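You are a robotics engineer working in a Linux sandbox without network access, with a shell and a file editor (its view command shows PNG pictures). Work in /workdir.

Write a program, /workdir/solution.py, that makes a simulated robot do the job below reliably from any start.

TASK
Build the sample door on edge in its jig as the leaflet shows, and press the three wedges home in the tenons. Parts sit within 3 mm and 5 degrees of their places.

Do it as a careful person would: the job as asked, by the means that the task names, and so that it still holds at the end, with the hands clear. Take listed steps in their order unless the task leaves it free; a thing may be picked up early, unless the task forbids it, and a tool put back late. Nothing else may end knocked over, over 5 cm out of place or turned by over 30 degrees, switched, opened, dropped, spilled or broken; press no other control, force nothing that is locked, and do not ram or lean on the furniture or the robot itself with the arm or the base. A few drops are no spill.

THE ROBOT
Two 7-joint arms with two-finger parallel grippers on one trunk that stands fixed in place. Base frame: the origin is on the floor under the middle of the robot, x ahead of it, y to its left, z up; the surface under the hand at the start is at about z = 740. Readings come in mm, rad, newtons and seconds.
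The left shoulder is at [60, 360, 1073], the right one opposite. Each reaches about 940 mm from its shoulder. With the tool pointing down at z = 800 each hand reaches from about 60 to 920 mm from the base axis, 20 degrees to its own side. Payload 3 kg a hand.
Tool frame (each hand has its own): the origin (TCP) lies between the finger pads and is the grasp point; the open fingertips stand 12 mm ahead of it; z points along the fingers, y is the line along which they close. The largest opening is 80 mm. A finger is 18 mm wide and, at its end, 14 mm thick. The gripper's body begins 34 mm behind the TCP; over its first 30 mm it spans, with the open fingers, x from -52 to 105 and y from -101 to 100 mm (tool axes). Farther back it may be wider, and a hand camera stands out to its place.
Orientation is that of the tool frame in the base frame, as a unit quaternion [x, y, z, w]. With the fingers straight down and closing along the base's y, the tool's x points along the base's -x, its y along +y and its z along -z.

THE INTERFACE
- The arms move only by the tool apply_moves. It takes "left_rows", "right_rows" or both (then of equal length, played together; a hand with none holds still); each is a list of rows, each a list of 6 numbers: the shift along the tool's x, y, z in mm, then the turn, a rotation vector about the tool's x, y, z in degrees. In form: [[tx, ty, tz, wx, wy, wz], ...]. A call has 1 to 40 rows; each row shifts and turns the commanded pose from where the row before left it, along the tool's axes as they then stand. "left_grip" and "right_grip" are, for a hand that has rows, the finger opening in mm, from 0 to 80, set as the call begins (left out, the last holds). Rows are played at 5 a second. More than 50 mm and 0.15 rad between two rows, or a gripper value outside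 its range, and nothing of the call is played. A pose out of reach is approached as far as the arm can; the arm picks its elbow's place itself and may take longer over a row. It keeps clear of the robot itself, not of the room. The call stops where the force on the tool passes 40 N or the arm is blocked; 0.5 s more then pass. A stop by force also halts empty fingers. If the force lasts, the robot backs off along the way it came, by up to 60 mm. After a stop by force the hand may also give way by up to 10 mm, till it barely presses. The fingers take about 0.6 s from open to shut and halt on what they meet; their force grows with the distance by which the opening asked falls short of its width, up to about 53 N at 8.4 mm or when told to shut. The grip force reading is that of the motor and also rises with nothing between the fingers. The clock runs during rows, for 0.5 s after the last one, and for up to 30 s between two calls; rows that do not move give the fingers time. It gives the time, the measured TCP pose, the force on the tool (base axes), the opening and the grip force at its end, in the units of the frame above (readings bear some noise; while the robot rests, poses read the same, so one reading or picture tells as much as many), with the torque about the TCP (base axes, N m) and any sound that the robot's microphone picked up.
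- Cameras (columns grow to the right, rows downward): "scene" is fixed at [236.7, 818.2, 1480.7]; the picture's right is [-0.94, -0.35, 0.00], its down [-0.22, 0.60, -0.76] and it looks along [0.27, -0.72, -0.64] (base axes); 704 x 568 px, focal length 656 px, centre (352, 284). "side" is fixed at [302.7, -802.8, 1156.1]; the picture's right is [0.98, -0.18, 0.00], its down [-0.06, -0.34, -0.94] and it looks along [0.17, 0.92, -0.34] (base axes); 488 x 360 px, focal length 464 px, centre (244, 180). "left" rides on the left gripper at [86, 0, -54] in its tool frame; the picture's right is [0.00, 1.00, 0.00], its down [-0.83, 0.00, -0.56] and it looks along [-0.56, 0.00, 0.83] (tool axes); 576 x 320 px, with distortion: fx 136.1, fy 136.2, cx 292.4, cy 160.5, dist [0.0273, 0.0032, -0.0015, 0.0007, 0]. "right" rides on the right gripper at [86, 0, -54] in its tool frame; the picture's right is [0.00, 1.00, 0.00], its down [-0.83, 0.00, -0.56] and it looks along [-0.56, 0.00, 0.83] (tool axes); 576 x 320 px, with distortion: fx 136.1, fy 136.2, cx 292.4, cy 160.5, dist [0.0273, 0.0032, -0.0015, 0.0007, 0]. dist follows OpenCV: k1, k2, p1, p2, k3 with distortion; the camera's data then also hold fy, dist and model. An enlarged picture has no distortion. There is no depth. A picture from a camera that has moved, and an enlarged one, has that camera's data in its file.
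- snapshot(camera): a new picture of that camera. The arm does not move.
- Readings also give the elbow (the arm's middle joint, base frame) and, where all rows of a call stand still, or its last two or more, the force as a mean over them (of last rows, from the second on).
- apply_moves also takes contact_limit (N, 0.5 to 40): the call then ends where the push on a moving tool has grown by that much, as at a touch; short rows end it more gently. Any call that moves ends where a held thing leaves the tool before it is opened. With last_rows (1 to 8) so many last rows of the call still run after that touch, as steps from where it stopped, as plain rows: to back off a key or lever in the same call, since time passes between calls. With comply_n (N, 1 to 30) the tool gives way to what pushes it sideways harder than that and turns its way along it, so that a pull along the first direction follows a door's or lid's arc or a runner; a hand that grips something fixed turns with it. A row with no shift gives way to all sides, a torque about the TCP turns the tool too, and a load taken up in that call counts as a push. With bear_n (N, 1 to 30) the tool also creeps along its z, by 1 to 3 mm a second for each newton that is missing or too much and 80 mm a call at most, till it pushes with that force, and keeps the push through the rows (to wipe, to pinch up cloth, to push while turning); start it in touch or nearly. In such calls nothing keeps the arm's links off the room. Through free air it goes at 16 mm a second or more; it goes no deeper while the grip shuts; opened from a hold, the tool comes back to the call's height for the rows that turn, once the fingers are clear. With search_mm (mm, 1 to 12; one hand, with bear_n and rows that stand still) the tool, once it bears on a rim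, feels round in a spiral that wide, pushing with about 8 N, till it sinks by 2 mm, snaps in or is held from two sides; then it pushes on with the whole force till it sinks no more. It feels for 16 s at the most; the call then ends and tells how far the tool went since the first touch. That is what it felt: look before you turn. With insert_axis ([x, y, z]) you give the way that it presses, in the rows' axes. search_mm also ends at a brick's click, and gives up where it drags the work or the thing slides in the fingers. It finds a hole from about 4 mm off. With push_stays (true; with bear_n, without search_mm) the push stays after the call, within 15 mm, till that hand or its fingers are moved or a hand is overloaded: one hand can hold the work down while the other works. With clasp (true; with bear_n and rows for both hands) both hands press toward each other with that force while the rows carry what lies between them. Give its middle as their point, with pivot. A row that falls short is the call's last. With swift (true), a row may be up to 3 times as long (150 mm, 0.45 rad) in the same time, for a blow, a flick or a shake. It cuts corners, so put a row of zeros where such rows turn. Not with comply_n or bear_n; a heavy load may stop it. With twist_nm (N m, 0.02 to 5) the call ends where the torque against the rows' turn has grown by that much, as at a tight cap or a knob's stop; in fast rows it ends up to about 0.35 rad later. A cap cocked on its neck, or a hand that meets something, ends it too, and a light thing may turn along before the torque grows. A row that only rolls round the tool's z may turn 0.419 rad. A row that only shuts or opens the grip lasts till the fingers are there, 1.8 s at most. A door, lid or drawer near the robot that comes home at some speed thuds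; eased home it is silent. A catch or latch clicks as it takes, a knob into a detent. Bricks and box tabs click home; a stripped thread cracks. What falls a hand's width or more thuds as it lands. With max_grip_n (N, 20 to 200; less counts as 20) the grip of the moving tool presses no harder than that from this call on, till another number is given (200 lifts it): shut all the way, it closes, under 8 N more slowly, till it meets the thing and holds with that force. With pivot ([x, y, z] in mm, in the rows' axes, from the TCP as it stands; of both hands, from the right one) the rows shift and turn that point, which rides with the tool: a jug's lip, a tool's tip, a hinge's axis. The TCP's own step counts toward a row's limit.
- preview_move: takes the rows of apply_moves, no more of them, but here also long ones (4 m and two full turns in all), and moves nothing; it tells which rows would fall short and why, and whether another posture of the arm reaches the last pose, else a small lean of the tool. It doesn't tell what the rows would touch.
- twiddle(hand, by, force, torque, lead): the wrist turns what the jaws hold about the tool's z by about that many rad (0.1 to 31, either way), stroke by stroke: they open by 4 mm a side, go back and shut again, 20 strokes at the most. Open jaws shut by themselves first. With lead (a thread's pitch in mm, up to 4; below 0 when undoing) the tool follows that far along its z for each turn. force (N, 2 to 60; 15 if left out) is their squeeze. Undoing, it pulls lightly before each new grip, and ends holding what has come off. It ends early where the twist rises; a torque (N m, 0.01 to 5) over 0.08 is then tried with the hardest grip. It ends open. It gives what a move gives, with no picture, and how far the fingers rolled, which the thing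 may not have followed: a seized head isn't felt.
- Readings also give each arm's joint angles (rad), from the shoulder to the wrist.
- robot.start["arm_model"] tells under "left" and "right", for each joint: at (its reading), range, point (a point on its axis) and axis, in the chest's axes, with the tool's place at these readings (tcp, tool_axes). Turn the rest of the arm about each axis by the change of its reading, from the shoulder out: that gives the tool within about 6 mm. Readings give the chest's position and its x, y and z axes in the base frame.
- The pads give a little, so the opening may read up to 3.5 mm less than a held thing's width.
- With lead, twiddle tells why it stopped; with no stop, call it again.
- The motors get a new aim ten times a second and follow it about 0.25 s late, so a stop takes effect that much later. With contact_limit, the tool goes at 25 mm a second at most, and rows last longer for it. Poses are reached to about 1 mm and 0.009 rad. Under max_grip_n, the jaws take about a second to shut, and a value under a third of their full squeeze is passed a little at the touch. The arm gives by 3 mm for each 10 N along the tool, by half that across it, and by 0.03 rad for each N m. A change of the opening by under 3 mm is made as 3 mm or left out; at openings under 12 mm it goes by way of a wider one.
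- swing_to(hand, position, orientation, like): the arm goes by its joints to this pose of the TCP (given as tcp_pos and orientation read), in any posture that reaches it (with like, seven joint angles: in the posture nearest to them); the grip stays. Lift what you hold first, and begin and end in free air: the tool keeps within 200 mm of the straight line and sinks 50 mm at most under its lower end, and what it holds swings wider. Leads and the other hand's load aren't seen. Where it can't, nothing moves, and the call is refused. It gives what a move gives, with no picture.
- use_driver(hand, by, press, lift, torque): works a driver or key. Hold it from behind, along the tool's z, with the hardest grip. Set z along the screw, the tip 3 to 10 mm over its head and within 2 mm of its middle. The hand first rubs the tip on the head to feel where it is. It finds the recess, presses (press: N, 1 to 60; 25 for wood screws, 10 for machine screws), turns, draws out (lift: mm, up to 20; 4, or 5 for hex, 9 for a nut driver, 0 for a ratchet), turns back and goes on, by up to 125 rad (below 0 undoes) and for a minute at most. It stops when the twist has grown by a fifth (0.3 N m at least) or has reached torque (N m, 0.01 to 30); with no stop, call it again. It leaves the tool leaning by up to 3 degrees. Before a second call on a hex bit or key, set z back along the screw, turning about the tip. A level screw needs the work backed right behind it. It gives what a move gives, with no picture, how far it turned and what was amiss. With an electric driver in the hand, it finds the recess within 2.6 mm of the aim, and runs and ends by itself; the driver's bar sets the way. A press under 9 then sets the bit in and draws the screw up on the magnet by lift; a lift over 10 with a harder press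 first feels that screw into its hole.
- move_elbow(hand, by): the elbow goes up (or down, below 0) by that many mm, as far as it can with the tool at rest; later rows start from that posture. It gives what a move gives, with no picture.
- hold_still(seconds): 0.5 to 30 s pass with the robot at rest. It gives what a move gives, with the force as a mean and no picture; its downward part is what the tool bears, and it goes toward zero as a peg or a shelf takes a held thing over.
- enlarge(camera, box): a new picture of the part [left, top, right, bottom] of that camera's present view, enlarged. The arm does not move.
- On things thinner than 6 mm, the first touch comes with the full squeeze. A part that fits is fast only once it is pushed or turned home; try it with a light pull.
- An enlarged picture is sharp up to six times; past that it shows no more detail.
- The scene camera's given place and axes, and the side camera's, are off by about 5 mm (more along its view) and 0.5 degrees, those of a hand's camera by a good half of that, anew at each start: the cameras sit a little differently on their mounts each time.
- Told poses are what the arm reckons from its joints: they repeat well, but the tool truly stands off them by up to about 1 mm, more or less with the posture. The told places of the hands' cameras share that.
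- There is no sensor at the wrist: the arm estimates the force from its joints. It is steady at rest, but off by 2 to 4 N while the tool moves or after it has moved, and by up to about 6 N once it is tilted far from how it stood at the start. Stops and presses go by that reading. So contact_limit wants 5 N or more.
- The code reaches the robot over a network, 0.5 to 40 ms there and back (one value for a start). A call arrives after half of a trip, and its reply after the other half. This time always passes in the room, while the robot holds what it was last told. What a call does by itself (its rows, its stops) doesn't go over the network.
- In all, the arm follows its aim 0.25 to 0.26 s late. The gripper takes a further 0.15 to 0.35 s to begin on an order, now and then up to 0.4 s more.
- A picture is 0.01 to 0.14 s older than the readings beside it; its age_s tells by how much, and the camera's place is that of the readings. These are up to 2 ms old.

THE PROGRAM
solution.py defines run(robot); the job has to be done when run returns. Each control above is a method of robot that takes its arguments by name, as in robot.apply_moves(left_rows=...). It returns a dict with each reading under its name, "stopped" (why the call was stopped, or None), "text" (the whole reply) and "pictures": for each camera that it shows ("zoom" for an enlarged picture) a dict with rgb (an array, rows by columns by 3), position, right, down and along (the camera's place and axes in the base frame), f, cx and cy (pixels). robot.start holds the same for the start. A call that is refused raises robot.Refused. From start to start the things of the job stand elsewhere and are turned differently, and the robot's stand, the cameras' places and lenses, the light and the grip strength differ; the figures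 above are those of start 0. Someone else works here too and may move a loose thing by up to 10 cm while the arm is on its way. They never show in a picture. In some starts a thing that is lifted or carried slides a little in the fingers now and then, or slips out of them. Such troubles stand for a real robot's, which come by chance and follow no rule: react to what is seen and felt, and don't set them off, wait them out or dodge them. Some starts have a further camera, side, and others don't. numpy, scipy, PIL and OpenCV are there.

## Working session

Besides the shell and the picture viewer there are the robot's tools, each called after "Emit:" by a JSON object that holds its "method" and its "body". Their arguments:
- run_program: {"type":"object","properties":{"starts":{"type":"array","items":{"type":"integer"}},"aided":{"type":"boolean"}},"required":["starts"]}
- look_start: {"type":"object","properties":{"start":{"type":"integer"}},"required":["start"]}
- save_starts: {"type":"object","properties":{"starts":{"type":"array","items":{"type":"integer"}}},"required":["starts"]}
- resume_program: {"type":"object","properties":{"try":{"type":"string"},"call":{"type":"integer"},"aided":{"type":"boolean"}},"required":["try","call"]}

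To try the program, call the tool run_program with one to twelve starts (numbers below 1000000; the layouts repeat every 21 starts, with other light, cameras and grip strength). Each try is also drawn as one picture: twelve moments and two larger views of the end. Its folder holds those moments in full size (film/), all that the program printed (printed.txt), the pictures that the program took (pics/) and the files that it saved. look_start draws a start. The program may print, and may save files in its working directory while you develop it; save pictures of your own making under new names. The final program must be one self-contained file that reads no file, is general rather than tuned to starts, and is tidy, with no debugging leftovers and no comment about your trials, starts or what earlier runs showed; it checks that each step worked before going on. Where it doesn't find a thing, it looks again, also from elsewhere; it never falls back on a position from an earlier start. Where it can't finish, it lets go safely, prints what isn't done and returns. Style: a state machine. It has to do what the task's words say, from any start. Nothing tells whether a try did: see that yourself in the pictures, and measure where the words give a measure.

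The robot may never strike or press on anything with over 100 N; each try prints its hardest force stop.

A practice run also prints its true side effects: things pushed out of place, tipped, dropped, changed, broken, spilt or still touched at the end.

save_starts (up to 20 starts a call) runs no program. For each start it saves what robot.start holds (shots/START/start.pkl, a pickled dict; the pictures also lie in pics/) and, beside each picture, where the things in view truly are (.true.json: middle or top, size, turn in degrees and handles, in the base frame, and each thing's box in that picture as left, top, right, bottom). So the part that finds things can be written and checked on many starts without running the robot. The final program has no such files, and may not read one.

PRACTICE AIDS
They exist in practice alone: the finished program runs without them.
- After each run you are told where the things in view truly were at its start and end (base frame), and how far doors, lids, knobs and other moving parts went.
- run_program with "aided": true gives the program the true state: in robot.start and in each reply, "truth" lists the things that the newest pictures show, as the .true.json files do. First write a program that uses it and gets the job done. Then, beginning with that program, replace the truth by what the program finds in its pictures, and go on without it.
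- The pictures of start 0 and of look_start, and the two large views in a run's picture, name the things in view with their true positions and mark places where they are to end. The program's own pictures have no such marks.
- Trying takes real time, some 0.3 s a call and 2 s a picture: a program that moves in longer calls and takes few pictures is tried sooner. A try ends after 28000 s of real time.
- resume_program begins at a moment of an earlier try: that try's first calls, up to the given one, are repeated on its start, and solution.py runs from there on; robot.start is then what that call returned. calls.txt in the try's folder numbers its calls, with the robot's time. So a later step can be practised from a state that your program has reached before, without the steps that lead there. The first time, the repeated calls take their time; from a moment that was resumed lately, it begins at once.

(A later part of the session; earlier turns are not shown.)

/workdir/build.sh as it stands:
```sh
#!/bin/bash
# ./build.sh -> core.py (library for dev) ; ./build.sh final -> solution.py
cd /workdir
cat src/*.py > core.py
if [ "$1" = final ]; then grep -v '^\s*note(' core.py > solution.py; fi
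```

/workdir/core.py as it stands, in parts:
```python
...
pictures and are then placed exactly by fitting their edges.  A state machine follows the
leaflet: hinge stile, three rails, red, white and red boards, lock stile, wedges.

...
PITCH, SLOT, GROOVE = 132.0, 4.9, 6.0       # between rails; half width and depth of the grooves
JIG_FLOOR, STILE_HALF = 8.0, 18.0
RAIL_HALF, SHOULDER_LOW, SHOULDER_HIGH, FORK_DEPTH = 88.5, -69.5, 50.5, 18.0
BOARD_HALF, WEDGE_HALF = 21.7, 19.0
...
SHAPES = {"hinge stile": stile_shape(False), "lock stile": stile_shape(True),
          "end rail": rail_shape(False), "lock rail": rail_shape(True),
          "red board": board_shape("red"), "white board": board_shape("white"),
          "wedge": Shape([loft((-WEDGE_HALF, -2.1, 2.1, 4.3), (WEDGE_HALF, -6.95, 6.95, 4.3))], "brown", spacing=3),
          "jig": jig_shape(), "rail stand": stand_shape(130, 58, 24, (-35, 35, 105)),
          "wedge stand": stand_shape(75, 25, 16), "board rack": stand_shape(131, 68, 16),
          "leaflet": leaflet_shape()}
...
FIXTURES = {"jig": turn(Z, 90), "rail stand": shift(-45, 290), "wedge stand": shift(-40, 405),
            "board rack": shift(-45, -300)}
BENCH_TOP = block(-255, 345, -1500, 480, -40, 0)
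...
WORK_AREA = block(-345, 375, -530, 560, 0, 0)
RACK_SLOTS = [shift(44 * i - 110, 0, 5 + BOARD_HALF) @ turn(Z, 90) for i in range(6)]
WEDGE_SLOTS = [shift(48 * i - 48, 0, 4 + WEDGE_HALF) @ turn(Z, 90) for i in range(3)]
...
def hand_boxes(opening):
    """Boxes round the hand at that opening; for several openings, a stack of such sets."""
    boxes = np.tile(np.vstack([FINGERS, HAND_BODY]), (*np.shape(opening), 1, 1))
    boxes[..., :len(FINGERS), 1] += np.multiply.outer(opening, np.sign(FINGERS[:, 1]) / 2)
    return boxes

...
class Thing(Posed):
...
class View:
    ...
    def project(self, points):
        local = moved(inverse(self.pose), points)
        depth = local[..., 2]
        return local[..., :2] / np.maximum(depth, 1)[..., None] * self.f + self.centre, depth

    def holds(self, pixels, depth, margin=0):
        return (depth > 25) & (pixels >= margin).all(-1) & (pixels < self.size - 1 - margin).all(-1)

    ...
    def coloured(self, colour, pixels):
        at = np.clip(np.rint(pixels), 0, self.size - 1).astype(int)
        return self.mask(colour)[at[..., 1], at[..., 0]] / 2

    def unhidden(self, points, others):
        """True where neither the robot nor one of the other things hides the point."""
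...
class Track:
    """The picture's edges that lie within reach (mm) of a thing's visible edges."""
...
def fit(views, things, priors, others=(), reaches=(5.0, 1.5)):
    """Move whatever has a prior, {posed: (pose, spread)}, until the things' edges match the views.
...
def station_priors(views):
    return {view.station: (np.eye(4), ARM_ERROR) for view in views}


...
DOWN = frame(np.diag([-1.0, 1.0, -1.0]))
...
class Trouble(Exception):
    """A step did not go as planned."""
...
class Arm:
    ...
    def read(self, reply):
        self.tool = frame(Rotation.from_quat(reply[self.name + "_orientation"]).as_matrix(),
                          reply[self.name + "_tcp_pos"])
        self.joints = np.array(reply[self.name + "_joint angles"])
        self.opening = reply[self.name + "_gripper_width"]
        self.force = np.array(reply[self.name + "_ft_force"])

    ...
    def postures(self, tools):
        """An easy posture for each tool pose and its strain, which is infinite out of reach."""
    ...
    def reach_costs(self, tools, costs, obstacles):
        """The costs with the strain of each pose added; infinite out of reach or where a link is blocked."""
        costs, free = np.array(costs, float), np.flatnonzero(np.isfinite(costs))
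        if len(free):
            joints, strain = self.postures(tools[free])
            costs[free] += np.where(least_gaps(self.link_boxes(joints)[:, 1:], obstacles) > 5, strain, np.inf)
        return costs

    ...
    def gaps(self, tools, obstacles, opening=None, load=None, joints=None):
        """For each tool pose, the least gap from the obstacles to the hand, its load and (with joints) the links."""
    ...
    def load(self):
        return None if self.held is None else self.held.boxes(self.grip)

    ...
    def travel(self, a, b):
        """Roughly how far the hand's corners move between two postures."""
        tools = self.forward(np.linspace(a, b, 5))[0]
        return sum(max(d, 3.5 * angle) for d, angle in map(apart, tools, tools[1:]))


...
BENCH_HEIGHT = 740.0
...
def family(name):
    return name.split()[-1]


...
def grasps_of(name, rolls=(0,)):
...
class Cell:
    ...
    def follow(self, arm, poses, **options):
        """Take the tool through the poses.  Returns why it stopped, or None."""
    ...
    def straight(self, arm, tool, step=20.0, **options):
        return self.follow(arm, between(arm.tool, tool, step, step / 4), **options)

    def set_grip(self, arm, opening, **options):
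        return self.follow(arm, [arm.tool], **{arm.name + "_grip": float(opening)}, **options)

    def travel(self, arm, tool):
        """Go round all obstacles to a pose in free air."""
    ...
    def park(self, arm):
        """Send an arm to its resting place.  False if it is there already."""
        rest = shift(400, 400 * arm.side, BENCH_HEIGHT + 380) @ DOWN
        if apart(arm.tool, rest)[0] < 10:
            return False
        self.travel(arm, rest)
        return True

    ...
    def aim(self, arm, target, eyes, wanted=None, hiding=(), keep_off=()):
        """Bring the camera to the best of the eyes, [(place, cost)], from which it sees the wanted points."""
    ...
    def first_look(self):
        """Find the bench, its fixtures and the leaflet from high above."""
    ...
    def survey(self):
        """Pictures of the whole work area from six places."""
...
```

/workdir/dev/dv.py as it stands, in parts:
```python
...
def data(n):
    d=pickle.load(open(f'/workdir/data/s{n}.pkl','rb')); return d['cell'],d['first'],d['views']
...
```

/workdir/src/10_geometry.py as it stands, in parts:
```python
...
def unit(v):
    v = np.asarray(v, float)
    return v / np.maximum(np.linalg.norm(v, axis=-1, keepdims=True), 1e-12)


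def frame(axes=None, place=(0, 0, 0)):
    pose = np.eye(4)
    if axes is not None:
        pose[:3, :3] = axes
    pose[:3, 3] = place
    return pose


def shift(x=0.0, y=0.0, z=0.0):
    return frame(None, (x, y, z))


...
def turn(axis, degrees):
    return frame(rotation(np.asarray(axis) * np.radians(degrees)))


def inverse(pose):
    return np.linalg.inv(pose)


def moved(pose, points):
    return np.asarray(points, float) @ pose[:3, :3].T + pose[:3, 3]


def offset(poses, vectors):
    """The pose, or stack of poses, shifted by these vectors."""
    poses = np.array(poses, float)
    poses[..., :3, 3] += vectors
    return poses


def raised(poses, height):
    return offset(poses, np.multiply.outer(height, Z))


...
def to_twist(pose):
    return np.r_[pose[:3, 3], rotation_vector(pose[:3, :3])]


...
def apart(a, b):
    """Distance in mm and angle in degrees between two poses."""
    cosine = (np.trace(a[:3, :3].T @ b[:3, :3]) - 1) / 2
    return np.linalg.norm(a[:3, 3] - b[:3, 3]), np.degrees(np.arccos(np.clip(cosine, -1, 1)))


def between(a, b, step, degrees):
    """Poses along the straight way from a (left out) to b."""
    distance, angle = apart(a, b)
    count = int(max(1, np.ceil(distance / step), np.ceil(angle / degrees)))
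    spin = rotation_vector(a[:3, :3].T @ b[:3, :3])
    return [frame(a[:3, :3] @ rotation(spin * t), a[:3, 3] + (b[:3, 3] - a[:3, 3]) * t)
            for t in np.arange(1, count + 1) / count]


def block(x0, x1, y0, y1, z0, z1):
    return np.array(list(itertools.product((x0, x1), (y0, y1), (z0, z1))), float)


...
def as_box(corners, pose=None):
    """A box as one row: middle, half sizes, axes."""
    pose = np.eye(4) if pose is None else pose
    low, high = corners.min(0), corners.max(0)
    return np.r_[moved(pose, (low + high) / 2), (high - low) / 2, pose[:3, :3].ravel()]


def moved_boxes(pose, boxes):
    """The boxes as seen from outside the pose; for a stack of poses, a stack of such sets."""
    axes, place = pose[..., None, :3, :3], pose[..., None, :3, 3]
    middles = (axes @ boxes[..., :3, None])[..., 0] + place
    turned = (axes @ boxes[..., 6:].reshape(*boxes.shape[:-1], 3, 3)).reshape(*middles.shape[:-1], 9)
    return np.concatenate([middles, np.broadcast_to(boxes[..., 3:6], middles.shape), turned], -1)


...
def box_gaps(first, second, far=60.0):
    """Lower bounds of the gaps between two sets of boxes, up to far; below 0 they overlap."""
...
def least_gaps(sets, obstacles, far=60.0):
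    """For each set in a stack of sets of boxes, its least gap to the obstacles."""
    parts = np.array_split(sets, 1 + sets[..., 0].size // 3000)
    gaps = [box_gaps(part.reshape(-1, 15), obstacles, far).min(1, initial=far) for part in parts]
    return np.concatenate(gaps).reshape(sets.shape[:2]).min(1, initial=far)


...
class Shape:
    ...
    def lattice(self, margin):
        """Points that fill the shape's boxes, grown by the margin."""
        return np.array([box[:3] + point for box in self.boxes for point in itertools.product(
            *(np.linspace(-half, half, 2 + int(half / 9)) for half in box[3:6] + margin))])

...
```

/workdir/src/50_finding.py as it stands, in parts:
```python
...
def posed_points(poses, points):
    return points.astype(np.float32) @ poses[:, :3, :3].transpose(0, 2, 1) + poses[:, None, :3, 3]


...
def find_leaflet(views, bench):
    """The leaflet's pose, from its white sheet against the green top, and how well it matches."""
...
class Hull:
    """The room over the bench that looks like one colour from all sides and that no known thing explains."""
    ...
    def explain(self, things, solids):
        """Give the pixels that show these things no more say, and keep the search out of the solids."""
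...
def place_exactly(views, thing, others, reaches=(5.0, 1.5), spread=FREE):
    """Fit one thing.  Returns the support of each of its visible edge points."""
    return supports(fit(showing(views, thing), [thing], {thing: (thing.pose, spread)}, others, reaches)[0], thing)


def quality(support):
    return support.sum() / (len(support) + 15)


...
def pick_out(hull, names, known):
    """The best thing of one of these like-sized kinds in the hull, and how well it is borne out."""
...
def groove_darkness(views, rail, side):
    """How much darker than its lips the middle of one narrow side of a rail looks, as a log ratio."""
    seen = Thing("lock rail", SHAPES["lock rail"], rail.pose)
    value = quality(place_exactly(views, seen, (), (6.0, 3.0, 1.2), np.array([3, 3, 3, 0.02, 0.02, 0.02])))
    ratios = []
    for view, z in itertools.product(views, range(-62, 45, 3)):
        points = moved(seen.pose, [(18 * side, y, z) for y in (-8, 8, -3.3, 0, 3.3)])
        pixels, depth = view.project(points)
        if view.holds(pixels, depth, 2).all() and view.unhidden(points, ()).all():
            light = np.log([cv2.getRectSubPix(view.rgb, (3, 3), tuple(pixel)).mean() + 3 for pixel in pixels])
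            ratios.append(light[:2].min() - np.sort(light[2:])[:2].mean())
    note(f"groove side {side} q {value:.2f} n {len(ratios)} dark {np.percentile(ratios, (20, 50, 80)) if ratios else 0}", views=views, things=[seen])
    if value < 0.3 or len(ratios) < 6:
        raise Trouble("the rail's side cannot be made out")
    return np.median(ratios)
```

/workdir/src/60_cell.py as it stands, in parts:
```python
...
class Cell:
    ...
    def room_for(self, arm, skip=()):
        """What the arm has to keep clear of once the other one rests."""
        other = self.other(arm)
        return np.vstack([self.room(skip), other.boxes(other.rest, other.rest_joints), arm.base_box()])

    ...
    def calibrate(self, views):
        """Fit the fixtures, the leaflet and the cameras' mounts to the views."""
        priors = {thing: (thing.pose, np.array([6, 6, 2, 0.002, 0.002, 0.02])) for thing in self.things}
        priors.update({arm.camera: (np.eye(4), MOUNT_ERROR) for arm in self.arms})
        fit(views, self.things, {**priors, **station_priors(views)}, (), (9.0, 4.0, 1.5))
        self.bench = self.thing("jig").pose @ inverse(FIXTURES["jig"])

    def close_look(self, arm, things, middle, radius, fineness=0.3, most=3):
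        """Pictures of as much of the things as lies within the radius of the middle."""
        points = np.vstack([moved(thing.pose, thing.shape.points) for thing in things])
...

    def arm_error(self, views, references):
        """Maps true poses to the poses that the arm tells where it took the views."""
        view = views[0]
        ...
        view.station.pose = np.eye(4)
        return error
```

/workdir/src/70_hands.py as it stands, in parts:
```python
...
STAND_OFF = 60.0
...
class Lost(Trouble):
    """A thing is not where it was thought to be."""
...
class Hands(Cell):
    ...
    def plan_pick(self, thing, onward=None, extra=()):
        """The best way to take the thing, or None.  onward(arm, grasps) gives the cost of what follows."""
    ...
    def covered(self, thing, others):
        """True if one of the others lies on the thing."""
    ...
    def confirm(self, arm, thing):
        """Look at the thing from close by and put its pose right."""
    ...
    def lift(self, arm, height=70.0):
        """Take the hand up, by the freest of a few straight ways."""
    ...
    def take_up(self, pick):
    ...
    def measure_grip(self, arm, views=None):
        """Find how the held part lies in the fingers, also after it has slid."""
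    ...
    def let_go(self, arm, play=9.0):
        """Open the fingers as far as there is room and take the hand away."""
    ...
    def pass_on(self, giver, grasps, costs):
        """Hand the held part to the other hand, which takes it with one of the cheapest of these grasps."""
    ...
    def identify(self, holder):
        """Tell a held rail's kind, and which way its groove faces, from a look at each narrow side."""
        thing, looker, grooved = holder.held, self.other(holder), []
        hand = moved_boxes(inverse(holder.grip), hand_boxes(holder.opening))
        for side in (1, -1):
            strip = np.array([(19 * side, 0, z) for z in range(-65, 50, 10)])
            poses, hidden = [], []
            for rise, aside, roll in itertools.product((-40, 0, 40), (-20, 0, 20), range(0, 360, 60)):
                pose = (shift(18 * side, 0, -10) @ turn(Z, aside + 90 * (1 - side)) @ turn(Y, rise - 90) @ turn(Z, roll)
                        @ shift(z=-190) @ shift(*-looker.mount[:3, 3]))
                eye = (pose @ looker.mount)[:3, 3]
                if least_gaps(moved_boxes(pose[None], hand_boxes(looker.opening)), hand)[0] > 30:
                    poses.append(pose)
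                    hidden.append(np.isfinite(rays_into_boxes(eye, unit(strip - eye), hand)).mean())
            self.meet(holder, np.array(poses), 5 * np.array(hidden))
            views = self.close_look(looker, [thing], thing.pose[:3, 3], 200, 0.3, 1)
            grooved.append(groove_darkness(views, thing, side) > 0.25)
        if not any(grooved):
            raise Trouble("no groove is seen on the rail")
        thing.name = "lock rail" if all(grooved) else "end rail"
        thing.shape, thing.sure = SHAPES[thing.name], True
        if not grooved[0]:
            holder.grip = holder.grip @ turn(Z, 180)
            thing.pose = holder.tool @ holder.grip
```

```bash
cd /workdir && cat >> src/70_hands.py <<'EOF'

    # -- making room

    def easy_grasps(self, thing):
        """A few grasps at the middle and the ends of the part, from above as it lies."""
        grasps = grasps_of(thing.name)
        upright = np.flatnonzero((thing.pose @ grasps.poses)[:, 2, 2] < -0.97)
        return grasps[upright[np.argsort(grasps.costs[upright])]]

    def ease(self, poses, grasps, obstacles):
        """For each pose of a part, the room (up to 12 mm) that its freest grasp has, less where it is hard to reach."""
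        tools = (poses[:, None] @ grasps.poses).reshape(-1, 4, 4)
        boxes = moved_boxes(tools, np.tile(hand_boxes(grasps.widths + 16), (len(poses), 1, 1)))
        lowest = obstacles[:, 2] < BENCH_HEIGHT
        room = np.minimum(least_gaps(boxes, obstacles[~lowest], 12), least_gaps(boxes, obstacles[lowest], 12) * 10)
        reach = np.min([np.abs(np.linalg.norm((tools[:, :3, 3] - arm.pivots[0])[:, :2], axis=1) - 550)
                        for arm in self.arms], axis=0)
        return (room - np.maximum(reach - 190, 0) / 4).reshape(len(poses), -1).max(1)

    def on_bench(self, points, margin):
        local = moved(inverse(self.bench), points)[..., :2]
        return ((local > np.maximum(BENCH_TOP[0], WORK_AREA[0])[:2] + margin)
                & (local < BENCH_TOP[-1, :2] - margin)).all(-1)

    def plan_drag(self, thing, extra):
        """The cheapest way to slide a lying part, by the fingertips on its back, to where it can be grasped."""
        box = thing.boxes()[0]
        axes, along = box[6:].reshape(3, 3), thing.pose[:3, :3] @ thing.shape.length_axis
        top = box[:3] + Z * (np.abs(axes[2]) @ box[3:6])
        if np.abs(axes[2]).max() < 0.99 or abs(along[2]) > 0.1:
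            return None
        obstacles = self.room([thing])
        moves = np.array([shift(*(top + (x, y, 0))) @ turn(Z, yaw) @ shift(*-top) for x, y, yaw in itertools.product(
            range(-120, 121, 12), (0, -12, 12, -30, 30, -55, 55, -85, 85, -120, 120, -170, 170), range(-45, 46, 9))])
        sizes = np.array([distance + 1.5 * angle for distance, angle in (apart(move @ thing.pose, thing.pose) for move in moves)])
        lifted = raised(thing.pose, 2.5)
        least = min(box_gaps(thing.boxes(lifted), obstacles).min(), 2) - 0.5
        left = np.flatnonzero(self.on_bench((moves @ thing.pose)[:, :3, 3], 45)
                              & (least_gaps(thing.boxes(moves @ lifted), obstacles, 5) > 1.5))
        paths = np.array([between(lifted, move @ lifted, 1e9, 1e9, 8) for move in moves[left]]).reshape(-1, 4, 4)
        left = left[least_gaps(thing.boxes(paths), obstacles, 5).reshape(-1, 8).min(1) > least]
        grasps = self.easy_grasps(thing)
        grasps = grasps[np.unique(np.c_[(grasps.poses[:, :3, 3] @ thing.shape.length_axis).round(), grasps.poses[:, :3, 0].round()],
                                  axis=0, return_index=True)[1]]
        ease = self.ease(np.concatenate([moves[left] @ thing.pose, thing.pose[None]]), grasps, np.vstack([obstacles, *extra]))
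        gain = ease[:-1] - ease[-1] - sizes[left] / 25
        opening = float(np.clip(2 * box[3:6].max() - 45, 0, 75))
        presses = [frame(np.column_stack([np.cross(side * unit(along * (1, 1, 0)), -Z), side * unit(along * (1, 1, 0)), -Z]), top)
                   @ turn(Y, tilt) @ shift(9 * np.sign(tilt), 0, -12) for tilt in (0, -15, 15, -30, 30) for side in (1, -1)]
        for k in np.argsort(-gain)[:min(30, (gain > 0).sum())]:
            options = []
            for arm, press in itertools.product(self.arms, presses):
                tools = np.array([raised(press, 40), press, *between(press, moves[left[k]] @ press, 1e9, 1e9, 4)])
                room = self.room_for(arm, [thing])
                if arm.gaps(tools, room, opening).min() > 3:
                    options.append((arm.reach_costs(tools, 4 * (1 + tools[:, 2, 2]), room).max(), arm, press))
            cost, arm, press = min(options, key=lambda option: option[0], default=(np.inf, None, None))
            if np.isfinite(cost):
                note(f"drag {thing.name} by {(moves[left[k]] @ thing.pose - thing.pose)[:3, 3]} {apart(moves[left[k]], np.eye(4))[1]:.0f} deg ease {ease[-1]:.1f} -> {ease[k]:.1f} {arm.name} cost {cost:.1f}")
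                return arm, thing, inverse(thing.pose) @ press, opening, moves[left[k]] @ thing.pose
        return None

    def drag(self, arm, thing, press, opening, goal):
        self.park(self.other(arm))
        self.set_grip(arm, opening)
        self.travel(arm, raised(thing.pose @ press, STAND_OFF))
        self.confirm(arm, thing)
        self.straight(arm, raised(thing.pose @ press, 12))
        touched = self.straight(arm, raised(thing.pose @ press, -4), 3, contact_limit=5)
        if touched:
            end = goal @ press
            end[2, 3] = arm.tool[2, 3]
            self.straight(arm, end, 7, bear_n=7, insert_axis=(-arm.tool[2, :3]).tolist())
            thing.pose = goal
        self.lift(arm, 50)

    def plan_parking(self, arm, extra):
        """A tool pose that sets the held part down where it can be taken again although the extra boxes stand."""
        thing, obstacles = arm.held, self.room_for(arm)
        faces = {"stile": [np.eye(4)], "rail": [turn(axis, angle) for axis in (X, Y) for angle in (90, -90)]}
        spots = [moved(self.bench, (x, y, 0)) for x in range(-215, 320, 25) for y in range(-480, 450, 30)]
        spots += [moved(self.thing("rail stand").pose, (x, y, 24)) for x in (-30, 0, 30) for y in (-32, 0, 32)]
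        best = (np.inf, None)
        for face in faces.get(family(thing.name), [turn(X, 90), turn(X, -90)]):
            face = raised(face, -moved(face, thing.shape.corners)[:, 2].min())
            if (face @ inverse(arm.grip))[2, 2] > -0.2:
                continue
            turns = np.array([turn(Z, yaw) @ face for yaw in range(0, 360, 15)])
            poses = offset(np.tile(turns, (len(spots), 1, 1)), np.repeat(spots, len(turns), 0))
            poses = poses[self.on_bench(posed_points(poses, thing.shape.corners), 8).all(1)]
            standing = obstacles[:, 2] + np.abs(obstacles[:, 12:]) @ np.ones(3) * 0 > BENCH_HEIGHT
            clear = least_gaps(thing.boxes(raised(poses, 0.1)), obstacles[standing], 30)
            poses, clear = poses[clear > 12], clear[clear > 12]
            costs = np.linalg.norm(poses[:, :3, 3] - thing.pose[:3, 3], axis=1) / 300 + (30 - clear) / 12
            poses, costs = poses[np.argsort(costs)[:1500]], np.sort(costs)[:1500]
            grasps = self.easy_grasps(Thing(thing.name, thing.shape, face))
            again = grasps[np.flatnonzero(np.linalg.norm(grasps.poses[:, :3, 3], axis=1) < 50)[:12]]
            costs += np.where(self.ease(poses, again, np.vstack([self.room(), *extra])) > 7, 0, np.inf)
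            tools = poses @ inverse(arm.grip)
            costs += np.where(arm.gaps(tools, obstacles, min(80, arm.opening + 14)) > 0.3, 0, np.inf)
            costs += np.degrees(np.arccos(np.clip((tools[:, :3, 0] @ arm.tool[:3, 0]), -1, 1))) / 150
            costs = arm.reach_costs(tools, costs, obstacles)
            if len(costs) and costs.min() < best[0]:
                best = costs.min(), tools[costs.argmin()]
        return best[1]

    def set_down(self, arm, tool):
        self.park(self.other(arm))
        self.travel(arm, raised(tool, 45))
        self.straight(arm, raised(tool, 12))
        self.straight(arm, raised(tool, -3), 4, contact_limit=6)
        self.let_go(arm)
EOF
python3 - <<'EOF'
s=open('/workdir/src/70_hands.py').read()
s=s.replace("            standing = obstacles[:, 2] + np.abs(obstacles[:, 12:]) @ np.ones(3) * 0 > BENCH_HEIGHT\n            clear = least_gaps(thing.boxes(raised(poses, 0.1)), obstacles[standing], 30)\n","            clear = least_gaps(thing.boxes(poses), obstacles[obstacles[:, 2] > BENCH_HEIGHT], 30)\n")
s=s.replace('''        spots += [moved(self.thing("rail stand").pose, (x, y, 24)) for x in (-30, 0, 30) for y in (-32, 0, 32)]\n''','')
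open('/workdir/src/70_hands.py','w').write(s)
s=open('/workdir/src/10_geometry.py').read()
s=s.replace('''def between(a, b, step, degrees):
    """Poses along the straight way from a (left out) to b."""
    distance, angle = apart(a, b)
    count = int(max(1, np.ceil''','''def between(a, b, step, degrees, count=1):
    """Poses along the straight way from a (left out) to b, at least count of them."""
    distance, angle = apart(a, b)
    count = int(max(count, np.ceil''')
open('/workdir/src/10_geometry.py','w').write(s)
EOF
cat > src/80_door.py <<'EOF'

# ---------------------------------------------------------------- fitting the parts into the door

STILE_TOP = JIG_FLOOR + 2 * STILE_HALF
TENON_TOP = STILE_TOP - SHOULDER_LOW + RAIL_HALF
DOOR_TOP = STILE_TOP - SHOULDER_LOW + SHOULDER_HIGH + 2 * STILE_HALF

# A part goes in tilted, so that one long edge of it dips under the rim, and is slid against the far
# wall before it is set upright.  Height of the rim over the bench, half width at that edge, tilt
# (degrees), where the edge starts and ends across the door, how deep it dips.
ENTRIES = {"hinge stile": (26.0, 11.0, 8.0, -2.5, 1.2, 3.3), "rail": (STILE_TOP, 4.5, 15.0, -2.3, 2.0, 2.5),
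           "board": (TENON_TOP, 4.5, 0.0, 0.0, 0.0, 2.0), "lock stile": (TENON_TOP, SLOT, 20.0, 3.5, -2.0, 2.2),
           "wedge": (DOOR_TOP, 4.3, 12.0, -1.5, 1.3, 2.0)}


class Seat:
    """A place in the door, in the jig's frame, and the thing that sits there."""

    def __init__(self, name, x, z, base=None, turned=False):
        self.name, self.base, self.thing = name, base, None
        self.place, self.spin = shift(x, 0, z), turn(Z, 180 * turned)
        self.entry = ENTRIES.get(name) or ENTRIES[family(name)]
        self.bottom = SHAPES[name].low[2]
        self.depth = self.entry[0] - z - self.bottom

    def takes(self, thing):
        return thing.name == self.name if thing.sure else family(thing.name) == family(self.name)

    def pose(self, jig, across=0.0, height=0.0, tilt=0.0):
        """The seated pose, or one that is shifted and tilted about the leading edge."""
        door = self.base.thing.pose @ inverse(self.base.place) if self.base and self.base.thing else jig
        edge = shift(0, self.entry[1], self.bottom)
        return door @ self.place @ shift(0, across, height) @ edge @ turn(X, -tilt) @ inverse(edge) @ self.spin

    def hover(self, jig):
        """Over the rim; a stile waits to one side, where it does not hide the door from the camera."""
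        return self.pose(jig, 30 if family(self.name) == "stile" else self.entry[3], self.depth + 12, self.entry[2])

    def way_in(self, jig):
        _, _, tilt, start, end, dip = self.entry
        steps = [(start, -12, tilt), (start, -4, tilt), (start, dip, tilt), (start, dip, tilt)]
        if tilt:
            steps += [((start + end) / 2, dip, tilt), (end, dip, tilt), (end, dip + 0.4, tilt)]
            steps += [(end, dip + 0.4 + 2 * t, tilt * (1 - t)) for t in np.linspace(0, 1, 7)[1:]]
            steps += [(end, dip + 3.5, 0), (0, dip + 3.5, 0)]
        return [self.pose(jig, across, self.depth - depth, angle) for across, depth, angle in steps]


def leaflet_steps():
    """The seats, step by step as the leaflet shows them."""
    hinge = Seat("hinge stile", 0, JIG_FLOOR + STILE_HALF)
    lock, rail = Seat("lock stile", 0, DOOR_TOP - STILE_HALF, hinge), STILE_TOP - SHOULDER_LOW
    rails = [Seat("end rail", -PITCH, rail, hinge), Seat("lock rail", 0, rail, hinge),
             Seat("end rail", PITCH, rail, hinge, True)]
    boards = [[Seat(colour + " board", x, STILE_TOP - GROOVE + BOARD_HALF * (2 * row + 1), hinge)
               for x in (PITCH / 2, -PITCH / 2)] for row, colour in enumerate(("red", "white", "red"))]
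    wedges = [Seat("wedge", x, TENON_TOP - FORK_DEPTH + WEDGE_HALF, lock) for x in (0, PITCH, -PITCH)]
    return [[hinge], rails, *boards, [lock], wedges]


class Fitter(Hands):
    def __init__(self, robot):
        super().__init__(robot)
        self.steps = leaflet_steps()
        self.seats = [seat for step in self.steps for seat in step]

    @property
    def jig(self):
        return self.thing("jig").pose

    def built(self):
        return [seat.thing for seat in self.seats if seat.thing]

    def seat_costs(self, arm, seat, holds, widths):
        """For tool poses in the part's frame: the cost of fitting it so, which way round, and the height to let go at."""
        obstacles, symmetries = self.room_for(arm), SHAPES[seat.name].symmetries
        costs, drops = np.full((2, len(symmetries), len(holds)), np.inf)
        for k, symmetry in enumerate(symmetries):
            tools = seat.pose(self.jig) @ symmetry @ holds
            left = np.flatnonzero((tools[:, 2, 2] < -0.45) & (tools[:, 2, 3] > seat.pose(self.jig)[2, 3] - 4))
            if not len(left):
                continue
            hand, free = hand_boxes(widths[left] + 8), np.ones(len(left), bool)
            for pose in (seat.hover(self.jig), seat.way_in(self.jig)[2]):
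                free &= least_gaps(moved_boxes(pose @ symmetry @ holds[left], hand), obstacles, 5) > 0.5
            for height in np.arange(int(seat.depth / 3) * 3, -1, -3):
                free[free] = least_gaps(moved_boxes(raised(tools[left[free]], height), hand[free]), obstacles, 5) > (
                    3 if family(seat.name) == "board" else 0.5)
                drops[k, left[free]] = height
            cost = 3 * (1 + tools[:, 2, 2]) + 3 * np.abs(tools[:, :3, 1] @ self.jig[:3, 0]) + drops[k] / 25
            cost[drops[k] > (85 if family(seat.name) == "board" else 0)] = np.inf
            costs[k] = arm.reach_costs(raised(tools, np.minimum(drops[k], 100)), cost, obstacles)
        best, each = costs.argmin(0), np.arange(len(holds))
        return costs[best, each], best, drops[best, each]

    def seat_grasps(self, arm, name, seats):
        """The square grasps that let the arm fit the part into one of the seats, with all their costs."""
        grasps = grasps_of(name)
        costs = grasps.costs + np.min([self.seat_costs(arm, seat, grasps.holds, grasps.widths)[0] for seat in seats], axis=0)
        if family(name) == "rail":
            costs += 1.5 * (grasps.widths > 10)
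        return grasps[np.isfinite(costs)], costs[np.isfinite(costs)]

    def insert(self, arm, seat):
        """Lower the held part into its seat.  True once it is in and let go."""
        thing = arm.held
        self.park(self.other(arm))
        for attempt in range(5):
            costs, which, drops = self.seat_costs(arm, seat, inverse(arm.grip)[None], np.array([arm.opening]))
            if not np.isfinite(costs[0]):
                return False
            symmetry, hover = thing.shape.symmetries[which[0]], seat.hover(self.jig)
            if attempt == 0:
                self.travel(arm, raised(hover, 35) @ symmetry @ inverse(arm.grip))
            self.straight(arm, hover @ symmetry @ inverse(arm.grip))
            references = [self.thing("jig"), *self.built()]
            rim = moved(seat.pose(self.jig), (0, 0, seat.depth + seat.bottom))
            views = self.close_look(arm, [thing, *references], rim, 150 if family(seat.name) == "stile" else 100, 0.25, 4)
            error = self.arm_error(views, references)
            self.measure_grip(arm, views)
            note(f"insert {seat.name} {seat.place[0, 3]} try {attempt} {arm.name} drop {drops[0]} error {to_twist(inverse(arm.tool) @ error @ arm.tool) * [1, 1, 1, 57, 57, 57]}", views=views, things=references)
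            hold = symmetry @ inverse(arm.grip)
            way = [error @ pose @ hold for pose in seat.way_in(self.jig)]
            stopped = self.follow(arm, between(arm.tool, way[0], 12, 3) + way[1:])
            goal = error @ seat.pose(self.jig, 0, drops[0]) @ hold
            note(f"  entered {stopped} at {to_twist(inverse(error @ seat.pose(self.jig)) @ arm.tool @ inverse(hold)) * [1, 1, 1, 57, 57, 57]} force {arm.force}")
            if not stopped:
                stopped = self.straight(arm, raised(goal, 0 if drops[0] else -2.5), 5, contact_limit=10)
            note(f"  lowered {stopped} at {to_twist(inverse(error @ seat.pose(self.jig)) @ arm.tool @ inverse(hold)) * [1, 1, 1, 57, 57, 57]} force {arm.force}")
            if arm.opening < 3:
                raise Lost(f"the {thing.name} has left the fingers")
            if arm.tool[2, 3] - goal[2, 3] < (8 if seat.name == "wedge" else 1.5):
                self.let_go(arm)
                seat.thing, thing.pose, thing.loose = thing, seat.pose(self.jig), False
                return True
            self.straight(arm, raised(arm.tool, way[0][2, 3] - arm.tool[2, 3]), 6)
        raise Trouble(f"the {thing.name} does not go in")

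    def misfit(self, views, seat):
        """Fit the seat's thing to the views.  Returns how far it is off (mm, degrees), or None if it is not there."""
        thing, nominal = seat.thing, seat.pose(self.jig)
        support = place_exactly(views, thing, self.things, (4.0, 2.0, 1.0), np.array([1.5, 1.5, 1.5, 0.01, 0.01, 0.01]))
        note(f"check {seat.name} {seat.place[0, 3]} q {quality(support):.2f} n {len(support)} off {to_twist(inverse(nominal) @ thing.pose) * [1, 1, 1, 57, 57, 57]}")
        return apart(thing.pose, nominal) if quality(support) > 0.35 else None

    def view_door(self, arm):
        """Pictures of the door from the robot's side."""
        things = [self.thing("jig"), *self.built()]
        middle = moved(self.jig, (0, 0, max(thing.pose[2, 3] - BENCH_HEIGHT for thing in things) * 0.6))
        eyes = [(middle + self.jig[:3, :3] @ (x * arm.side, y, z), abs(x - 40) / 100 + abs(y - z) / 200)
                for x in (0, 40, 120) for y, z in ((200, 170), (160, 230), (110, 280))]
        if not self.aim(arm, middle, eyes):
            raise Trouble("the door cannot be viewed")
        views = self.close_look(arm, things, middle, 400, 0.5, 3)
        fit(views, things[:1] + [self.thing(name) for name in ("rail stand", "board rack")], station_priors(views), self.things, (3.0, 1.2))
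        note("view_door", views=views, things=things)
        return views
EOF
cat > src/90_job.py <<'EOF'

# ---------------------------------------------------------------- the job as a state machine

class Job(Fitter):
    """Each state is a method that returns the name of the next state, or None at the end."""

    PATIENCE = 25

    def __init__(self, robot):
        super().__init__(robot)
        self.state, self.troubles = "start", []
        self.arm, self.task, self.open = None, None, []     # the arm at work, its plan, the seats it works for
        self.passes = 0

    def run(self):
        while self.state:
            note(f"== {self.state}", job=self)
            try:
                self.state = getattr(self, self.state)()
            except (Trouble, self.robot.Refused) as trouble:
                print(f"Trouble in state {self.state}: {trouble}")
                note(f"TROUBLE {trouble}")
                self.troubles.append(trouble)
                if self.state == "finish":
                    break
                self.state = "recover" if len(self.troubles) < self.PATIENCE else "finish"

    def start(self):
        views = self.first_look() + self.survey(STATIONS[0])
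        self.calibrate(views)
        self.take_stock(views)
        return "choose"

    def search(self):
        views = self.survey(STATIONS[0])
        fit(views, self.things[:len(FIXTURES)], station_priors(views), self.things, (3.0, 1.2))
        self.take_stock(views)
        return "choose"

    def take_stock(self, views):
        """Find all parts anew; if some are missing, once more with pictures from other places."""
        if not self.find_parts(views):
            self.find_parts(views + self.survey(STATIONS[1]))

    def find_parts(self, views):
        failures = [thing for thing in self.things if thing.failures]
        self.things = [thing for thing in self.things if not thing.loose]
        for seat in self.seats:
            if seat.thing and self.misfit(views, seat) is None:
                self.things.remove(seat.thing)
                seat.thing = None
        missing = [seat.name for seat in self.seats if not seat.thing]
        for stand, slots, names in (("board rack", RACK_SLOTS, ("red board", "white board")),
                                    ("wedge stand", WEDGE_SLOTS, ("wedge",))):
            for thing in in_slots(views, [self.thing(stand).pose @ slot for slot in slots], names, self.things):
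                if thing.name in missing:
                    missing.remove(thing.name)
                    self.add_loose(thing, failures)
        hulls = {}
        for kinds in (("hinge stile", "lock stile"), ("lock rail", "end rail"), ("red board",), ("white board",), ("wedge",)):
            colour = SHAPES[kinds[0]].colour
            while names := [name for name in kinds if name in missing]:
                if colour not in hulls:
                    hulls[colour] = Hull(views, colour, moved(self.bench, WORK_AREA), self.things)
                thing, value = pick_out(hulls[colour], kinds if "end rail" in kinds else names, self.things)
                note(f"found {thing and thing.name} {value:.2f} {thing and thing.pose[:3, 3]} {thing and thing.pose[2, :3]}")
                if value < 0.35:
                    break
                missing.remove(thing.name if thing.name in names else names[0])
                self.add_loose(thing, failures)
                hulls[colour].explain([thing], [thing])
        note(f"missing {missing}")
        return not missing

    def add_loose(self, thing, earlier):
        thing.loose = True
        self.things.append(thing)
        for other in earlier:
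            if apart(other.pose, thing.pose)[0] < 15:
                thing.failures = other.failures

    def finished_door(self):
        return [as_box(block(-162, 162, -13, 13, 0, TENON_TOP + 5), self.jig)]

    def in_the_way(self, thing):
        """True if the thing hinders the building, or the door would hinder taking it."""
        zone = np.array([as_box(block(-175, 175, -30, 30, 0, 300), self.jig),
                         as_box(block(-200, 200, -125, 125, 52, 300), self.jig)])
        if box_gaps(thing.boxes(), zone).min() < 0:
            return True
        if self.built() or thing.shape.colour != "wood":
            return False
        everything, self.things = self.things, [other for other in self.things if not other.loose]
        pick = self.plan_pick(thing, None, self.finished_door())
        self.things = everything
        return pick is None or pick.cost > 3.2

    def choose(self):
        step = next((step for step in self.steps if not all(seat.thing for seat in step)), None)
        if step is None:
            return "finish"
        seats, loose = [seat for seat in step if not seat.thing], [thing for thing in self.things if thing.loose]
        wanted = [thing for thing in loose if any(seat.takes(thing) for seat in seats)]
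        if not wanted:
            raise Lost(f"no {seats[0].name} is found")
        hindering = [thing for thing in loose if thing not in wanted and self.in_the_way(thing)]
        targets, self.open, self.passes = hindering or wanted, [] if hindering else seats, 0
        note(f"step {seats[0].name} hindering {[(thing.name, thing.pose[:2, 3].round()) for thing in hindering]}")
        bare = [thing for thing in targets if not self.covered(thing, loose)]
        onward = None if hindering else self.onward_costs(seats)
        picks = sorted(filter(None, (self.plan_pick(thing, onward) for thing in bare)), key=lambda pick: pick.cost)
        if picks and picks[0].cost < 3.5:
            self.task = picks[0]
            return "fetch"
        beside = np.vstack([thing.boxes() for thing in targets])
        for thing in loose:
            if (thing not in targets and thing.shape.colour == "wood" and not self.covered(thing, loose)
                    and box_gaps(thing.boxes(), beside).min() < 20):
                self.task = self.plan_pick(thing)
                if self.task and self.task.cost < 3.5:
                    self.open = []
                    return "fetch"
        for thing in bare:
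            self.task = self.plan_drag(thing, [])
            if self.task:
                return "slide"
        if not picks:
            raise Trouble(f"the {targets[0].name} cannot be grasped")
        self.task = picks[0]
        return "fetch"

    def onward_costs(self, seats):
        """A function that prices what follows a grasp: fitting the part at once, or passing it on first."""
        name = seats[0].name
        fitting = {arm: self.seat_grasps(arm, name, seats) for arm in self.arms}

        def onward(arm, grasps):
            costs = np.full(len(grasps.holds), 6.0)
            theirs, their_costs = fitting[self.other(arm)]
            for i in np.argsort(their_costs)[:4]:
                room = self.beside(theirs.holds[i], theirs.widths[i], grasps)
                costs = np.minimum(costs, np.where(room > 6, 2.0 + their_costs[i], np.inf))
            if family(name) == "rail":
                return costs
            return np.min([costs] + [self.seat_costs(arm, seat, grasps.holds, grasps.widths)[0] for seat in seats], axis=0)

        return onward

    def slide(self):
        self.drag(*self.task)
        return "choose"

    def fetch(self):
        self.arm = self.task.arm
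        note(f"fetch {self.task.thing.name} at {self.task.thing.pose[:3, 3]} {self.arm.name} cost {self.task.cost:.1f} grasp {self.task.grasp.poses[:3, 3]} z {(self.task.thing.pose @ self.task.grasp.poses)[:3, 2]} width {self.task.grasp.widths} opening {self.task.opening}")
        if not self.take_up(self.task):
            return "choose"
        return "deliver" if self.open else "put_aside"

    def put_aside(self):
        tool = self.plan_parking(self.arm, self.finished_door())
        if tool is None:
            raise Trouble(f"there is no place for the {self.arm.held.name}")
        self.set_down(self.arm, tool)
        return "choose"

    def deliver(self):
        """Fit the held part at once if the hold allows it, else pass it to the other hand."""
        arm, thing = self.arm, self.arm.held
        if not thing.sure:
            self.identify(arm)
        seats, hold = [seat for seat in self.open if seat.takes(thing)], inverse(arm.grip)
        if not seats or self.passes > 4:
            return "put_aside"
        costs = [self.seat_costs(arm, seat, hold[None], np.array([arm.opening]))[0][0] for seat in seats]
        theirs, their_costs = self.seat_grasps(self.other(arm), thing.name, seats)
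        their_costs += np.where(self.beside(hold, arm.opening, theirs) > 5, 0, np.inf)
        ours, our_costs = self.seat_grasps(arm, thing.name, seats)
        options = [min(costs), 2 + their_costs.min(initial=np.inf), 4 + our_costs.min(initial=np.inf)]
        note(f"deliver {thing.name} {arm.name} options {np.round(options, 1)}")
        if not np.isfinite(options).any():
            return "put_aside"
        if np.argmin(options) == 0:
            self.task = seats[np.argmin(costs)]
            return "fit_in"
        if np.argmin(options) == 2:
            best, theirs = ours[our_costs.argmin()], grasps_of(thing.name)
            room = np.minimum(self.beside(hold, arm.opening, theirs), self.beside(best.holds, best.widths, theirs))
            their_costs = np.where(room > 3, theirs.costs + (25 - room) / 10, np.inf)
            if not np.isfinite(their_costs).any():
                return "put_aside"
        self.passes += 1
        self.pass_on(arm, theirs, their_costs)
        self.arm = next(each for each in self.arms if each.held)
        return "deliver"

    def fit_in(self):
        if self.insert(self.arm, self.task):
            return "check"
        self.passes += 1
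        return "deliver"

    def check(self):
        views = self.view_door(self.arm)
        for seat in self.seats:
            if seat.thing and self.misfit(views, seat) is None:
                raise Lost(f"the {seat.name} does not sit in its place")
        return "choose"

    def recover(self):
        for arm in self.arms:
            if arm.held and arm.opening < 3:
                arm.held = None
            if arm.held:
                self.arm = arm
                self.lift(arm, 40)
                self.measure_grip(arm)
                self.put_aside()
        return "search"

    def finish(self):
        for arm in self.arms:
            self.park(arm)
        undone = [seat.name for seat in self.seats if not seat.thing]
        print("Not done: " + ", ".join(undone) if undone else "The door is built and wedged.")


def run(robot):
    Job(robot).run()
EOF
cat >> src/50_finding.py <<'EOF'


def in_slots(views, poses, names, known):
    """The things of these kinds that stand in the slots of a rack."""
    trials, found = [Thing(names[0], SHAPES[names[0]], pose) for pose in poses], []
    top = trials[0].shape.lattice(-2.5)
    for trial in trials:
        points, votes = moved(trial.pose, top[top[:, 2] > 0]), {name: [] for name in names}
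        for view in views:
            pixels, depth = view.project(points)
            seen = view.holds(pixels, depth)
            if seen.any():
                seen &= view.unhidden(points, [other for other in trials + known if other is not trial])
                for name in names:
                    votes[name] += list(view.coloured(SHAPES[name].colour, pixels[seen]))
        share, name = max((sum(votes[name]) / (len(votes[name]) + 2), name) for name in names)
        note(f"slot {name} {share:.2f}")
        if share > 0.45:
            found.append(Thing(name, SHAPES[name], trial.pose))
    for thing in found:
        place_exactly(views, thing, found + known, (3.0, 1.2), np.array([0.7, 0.7, 0.5, 0.02, 0.01, 0.01]))
    return found
EOF
cat > dev/hook.py <<'EOF'
import sys,os,time,pickle,traceback,copy
sys.path.insert(0,'/workdir'); sys.dont_write_bytecode=True
import numpy as np,cv2
np.set_printoptions(precision=2,suppress=True,linewidth=200)
import core
LOG=open('log.txt','w'); T0=time.time(); NOW=[0,0]; PICS=[0]
os.makedirs('ov',exist_ok=True); os.makedirs('st',exist_ok=True)
STOP=[None]
class Halt(Exception): pass
def draw(views,things):
    ims=[]
    for v in views:
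        im=v.rgb.copy()
        for th in things:
            t=core.Track(v,th,things,1.0)
            if t.count:
                uv=v.project(core.moved(th.pose,t.points))[0]
                for p,q in zip(uv,t.support()):
                    x,y=np.rint(p).astype(int); im[max(y-1,0):y+1,max(x-1,0):x+1]=(0,255,255) if q>.4 else (255,0,255)
        ims.append(im)
    if not ims: return
    w=max(i.shape[1] for i in ims);h=max(i.shape[0] for i in ims)
    ims=[np.pad(i,((0,h-i.shape[0]),(0,w-i.shape[1]),(0,0))) for i in ims]
    if len(ims)>1 and len(ims)%2: ims.append(ims[0]*0)
    im=np.vstack([np.hstack(ims[i:i+2]) for i in range(0,len(ims),2)])
    PICS[0]+=1; cv2.imwrite(f'ov/{PICS[0]:03d}.jpg',im[...,::-1],[1,90]); return f'ov/{PICS[0]:03d}'
def note(text,views=None,things=(),job=None):
    if views: text+=' #'+str(draw(views,things))
    print(f'[{NOW[1]} {NOW[0]:.0f}s r{time.time()-T0:.0f} c{time.process_time():.0f}]',text,file=LOG,flush=True)
    if job is not None:
        r,rep=job.robot,job.reply; job.robot=job.reply=None
        pickle.dump(job,open(f'st/{NOW[1]:04d}.pkl','wb')); job.robot,job.reply=r,rep
        if STOP[0] and STOP[0](job): raise Halt()
core.note=note
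class Spy:
    def __init__(s,r): s.r=r; s.start=r.start; s.Refused=r.Refused; s.truth=r.start.get('truth')
    def __getattr__(s,k):
        def f(**kw):
            try: rep=getattr(s.r,k)(**kw)
            except s.Refused as e:
                note(f'   > REFUSED {k} {e}'); raise
            NOW[1]+=1
            if 'time_s' in rep: NOW[0]=rep['time_s']
            if rep.get('truth'): s.truth=rep['truth']
            extra=[l for l in rep['text'].split('\n') if not l.startswith(('time_s','left_','right_','chest'))]
            if k not in('enlarge','preview_move') and (extra or rep['stopped']): note(f"   > {k} {' '.join(extra)[:230]}")
            return rep
        return f
def restore(robot,path):
    job=pickle.load(open(path,'rb')); job.robot=Spy(robot); job.reply=robot.start
    NOW[1]=int(os.path.basename(path)[:4])
    for t in job.things: t.shape=core.SHAPES[t.name]
    for s in job.seats:
        n=core.Seat(s.name,s.place[0,3],s.place[2,3]); s.entry,s.depth=n.entry,n.depth
    return job
def go(job):
    try: job.run()
    except Halt: note('halt')
    except Exception: note(traceback.format_exc()); traceback.print_exc()
EOF
cat > solution.py <<'EOF'
import sys
sys.path.insert(0,'/workdir/dev')
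from hook import *
def run(robot):
    STOP[0]=lambda j: len(j.troubles)>0 or len(j.built())>=1 and j.state=='choose'
    go(core.Job(Spy(robot)))
EOF
./build.sh; python3 -c "import core"; pip list 2>/dev/null | grep -i -E "flake|lint"; cat > dev/t11.py <<'EOF'
exec(open('dev/dv.py').read())
sys.path.insert(0,'.'); import core; from core import *
core.note=lambda t,**k: print('  ',t)
def job(n):
    c,first,views=data(n); j=Job.__new__(Job); j.__dict__.update(c.__dict__)
    j.steps=leaflet_steps(); j.seats=[s for st in j.steps for s in st]; j.troubles=[]
    j.things=[Thing(t.name,SHAPES[t.name],t.pose) for t in c.things]; j.thing('leaflet').pose=find_leaflet(first,c.bench)[0]
    for a in j.arms:
        a.rest=shift(300,450*a.side,1130)@DOWN; a.rest_joints=a.postures(a.rest)[0]
    V=first+views; j.calibrate(V); core.note=lambda t,**k:0; j.find_parts(V); core.note=lambda t,**k: print('  ',t)
    return j
if __name__=='__main__':
  for n in map(int,sys.argv[1:]):
    j=job(n); t=time.time(); print(n,[t.name for t in j.things if t.loose]); print(j.choose(),time.time()-t)
    if isinstance(j.task,Pick): print(j.task.thing.name,j.task.cost,j.task.arm.name)
    pickle.dump(j,open(f'data/j{n}.pkl','wb'))
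EOF
python3 dev/t11.py 0 12
```

```text
0 ['red board', 'red board', 'white board', 'red board', 'red board', 'white board', 'wedge', 'wedge', 'wedge', 'hinge stile', 'lock stile', 'lock rail', 'end rail', 'end rail']
   step hinge stile hindering [('end rail', array([653.,  45.]))]
   drag end rail by [ 12. 120.   0.] 0 deg ease -9.0 -> 6.0 left cost 0.0
slide 3.1839160919189453
12 ['red board', 'red board', 'white board', 'red board', 'red board', 'white board', 'wedge', 'wedge', 'wedge', 'hinge stile', 'lock stile', 'lock rail', 'end rail', 'end rail']
   step hinge stile hindering []
fetch 4.30949068069458
hinge stile 0.015641976035269865 right
```

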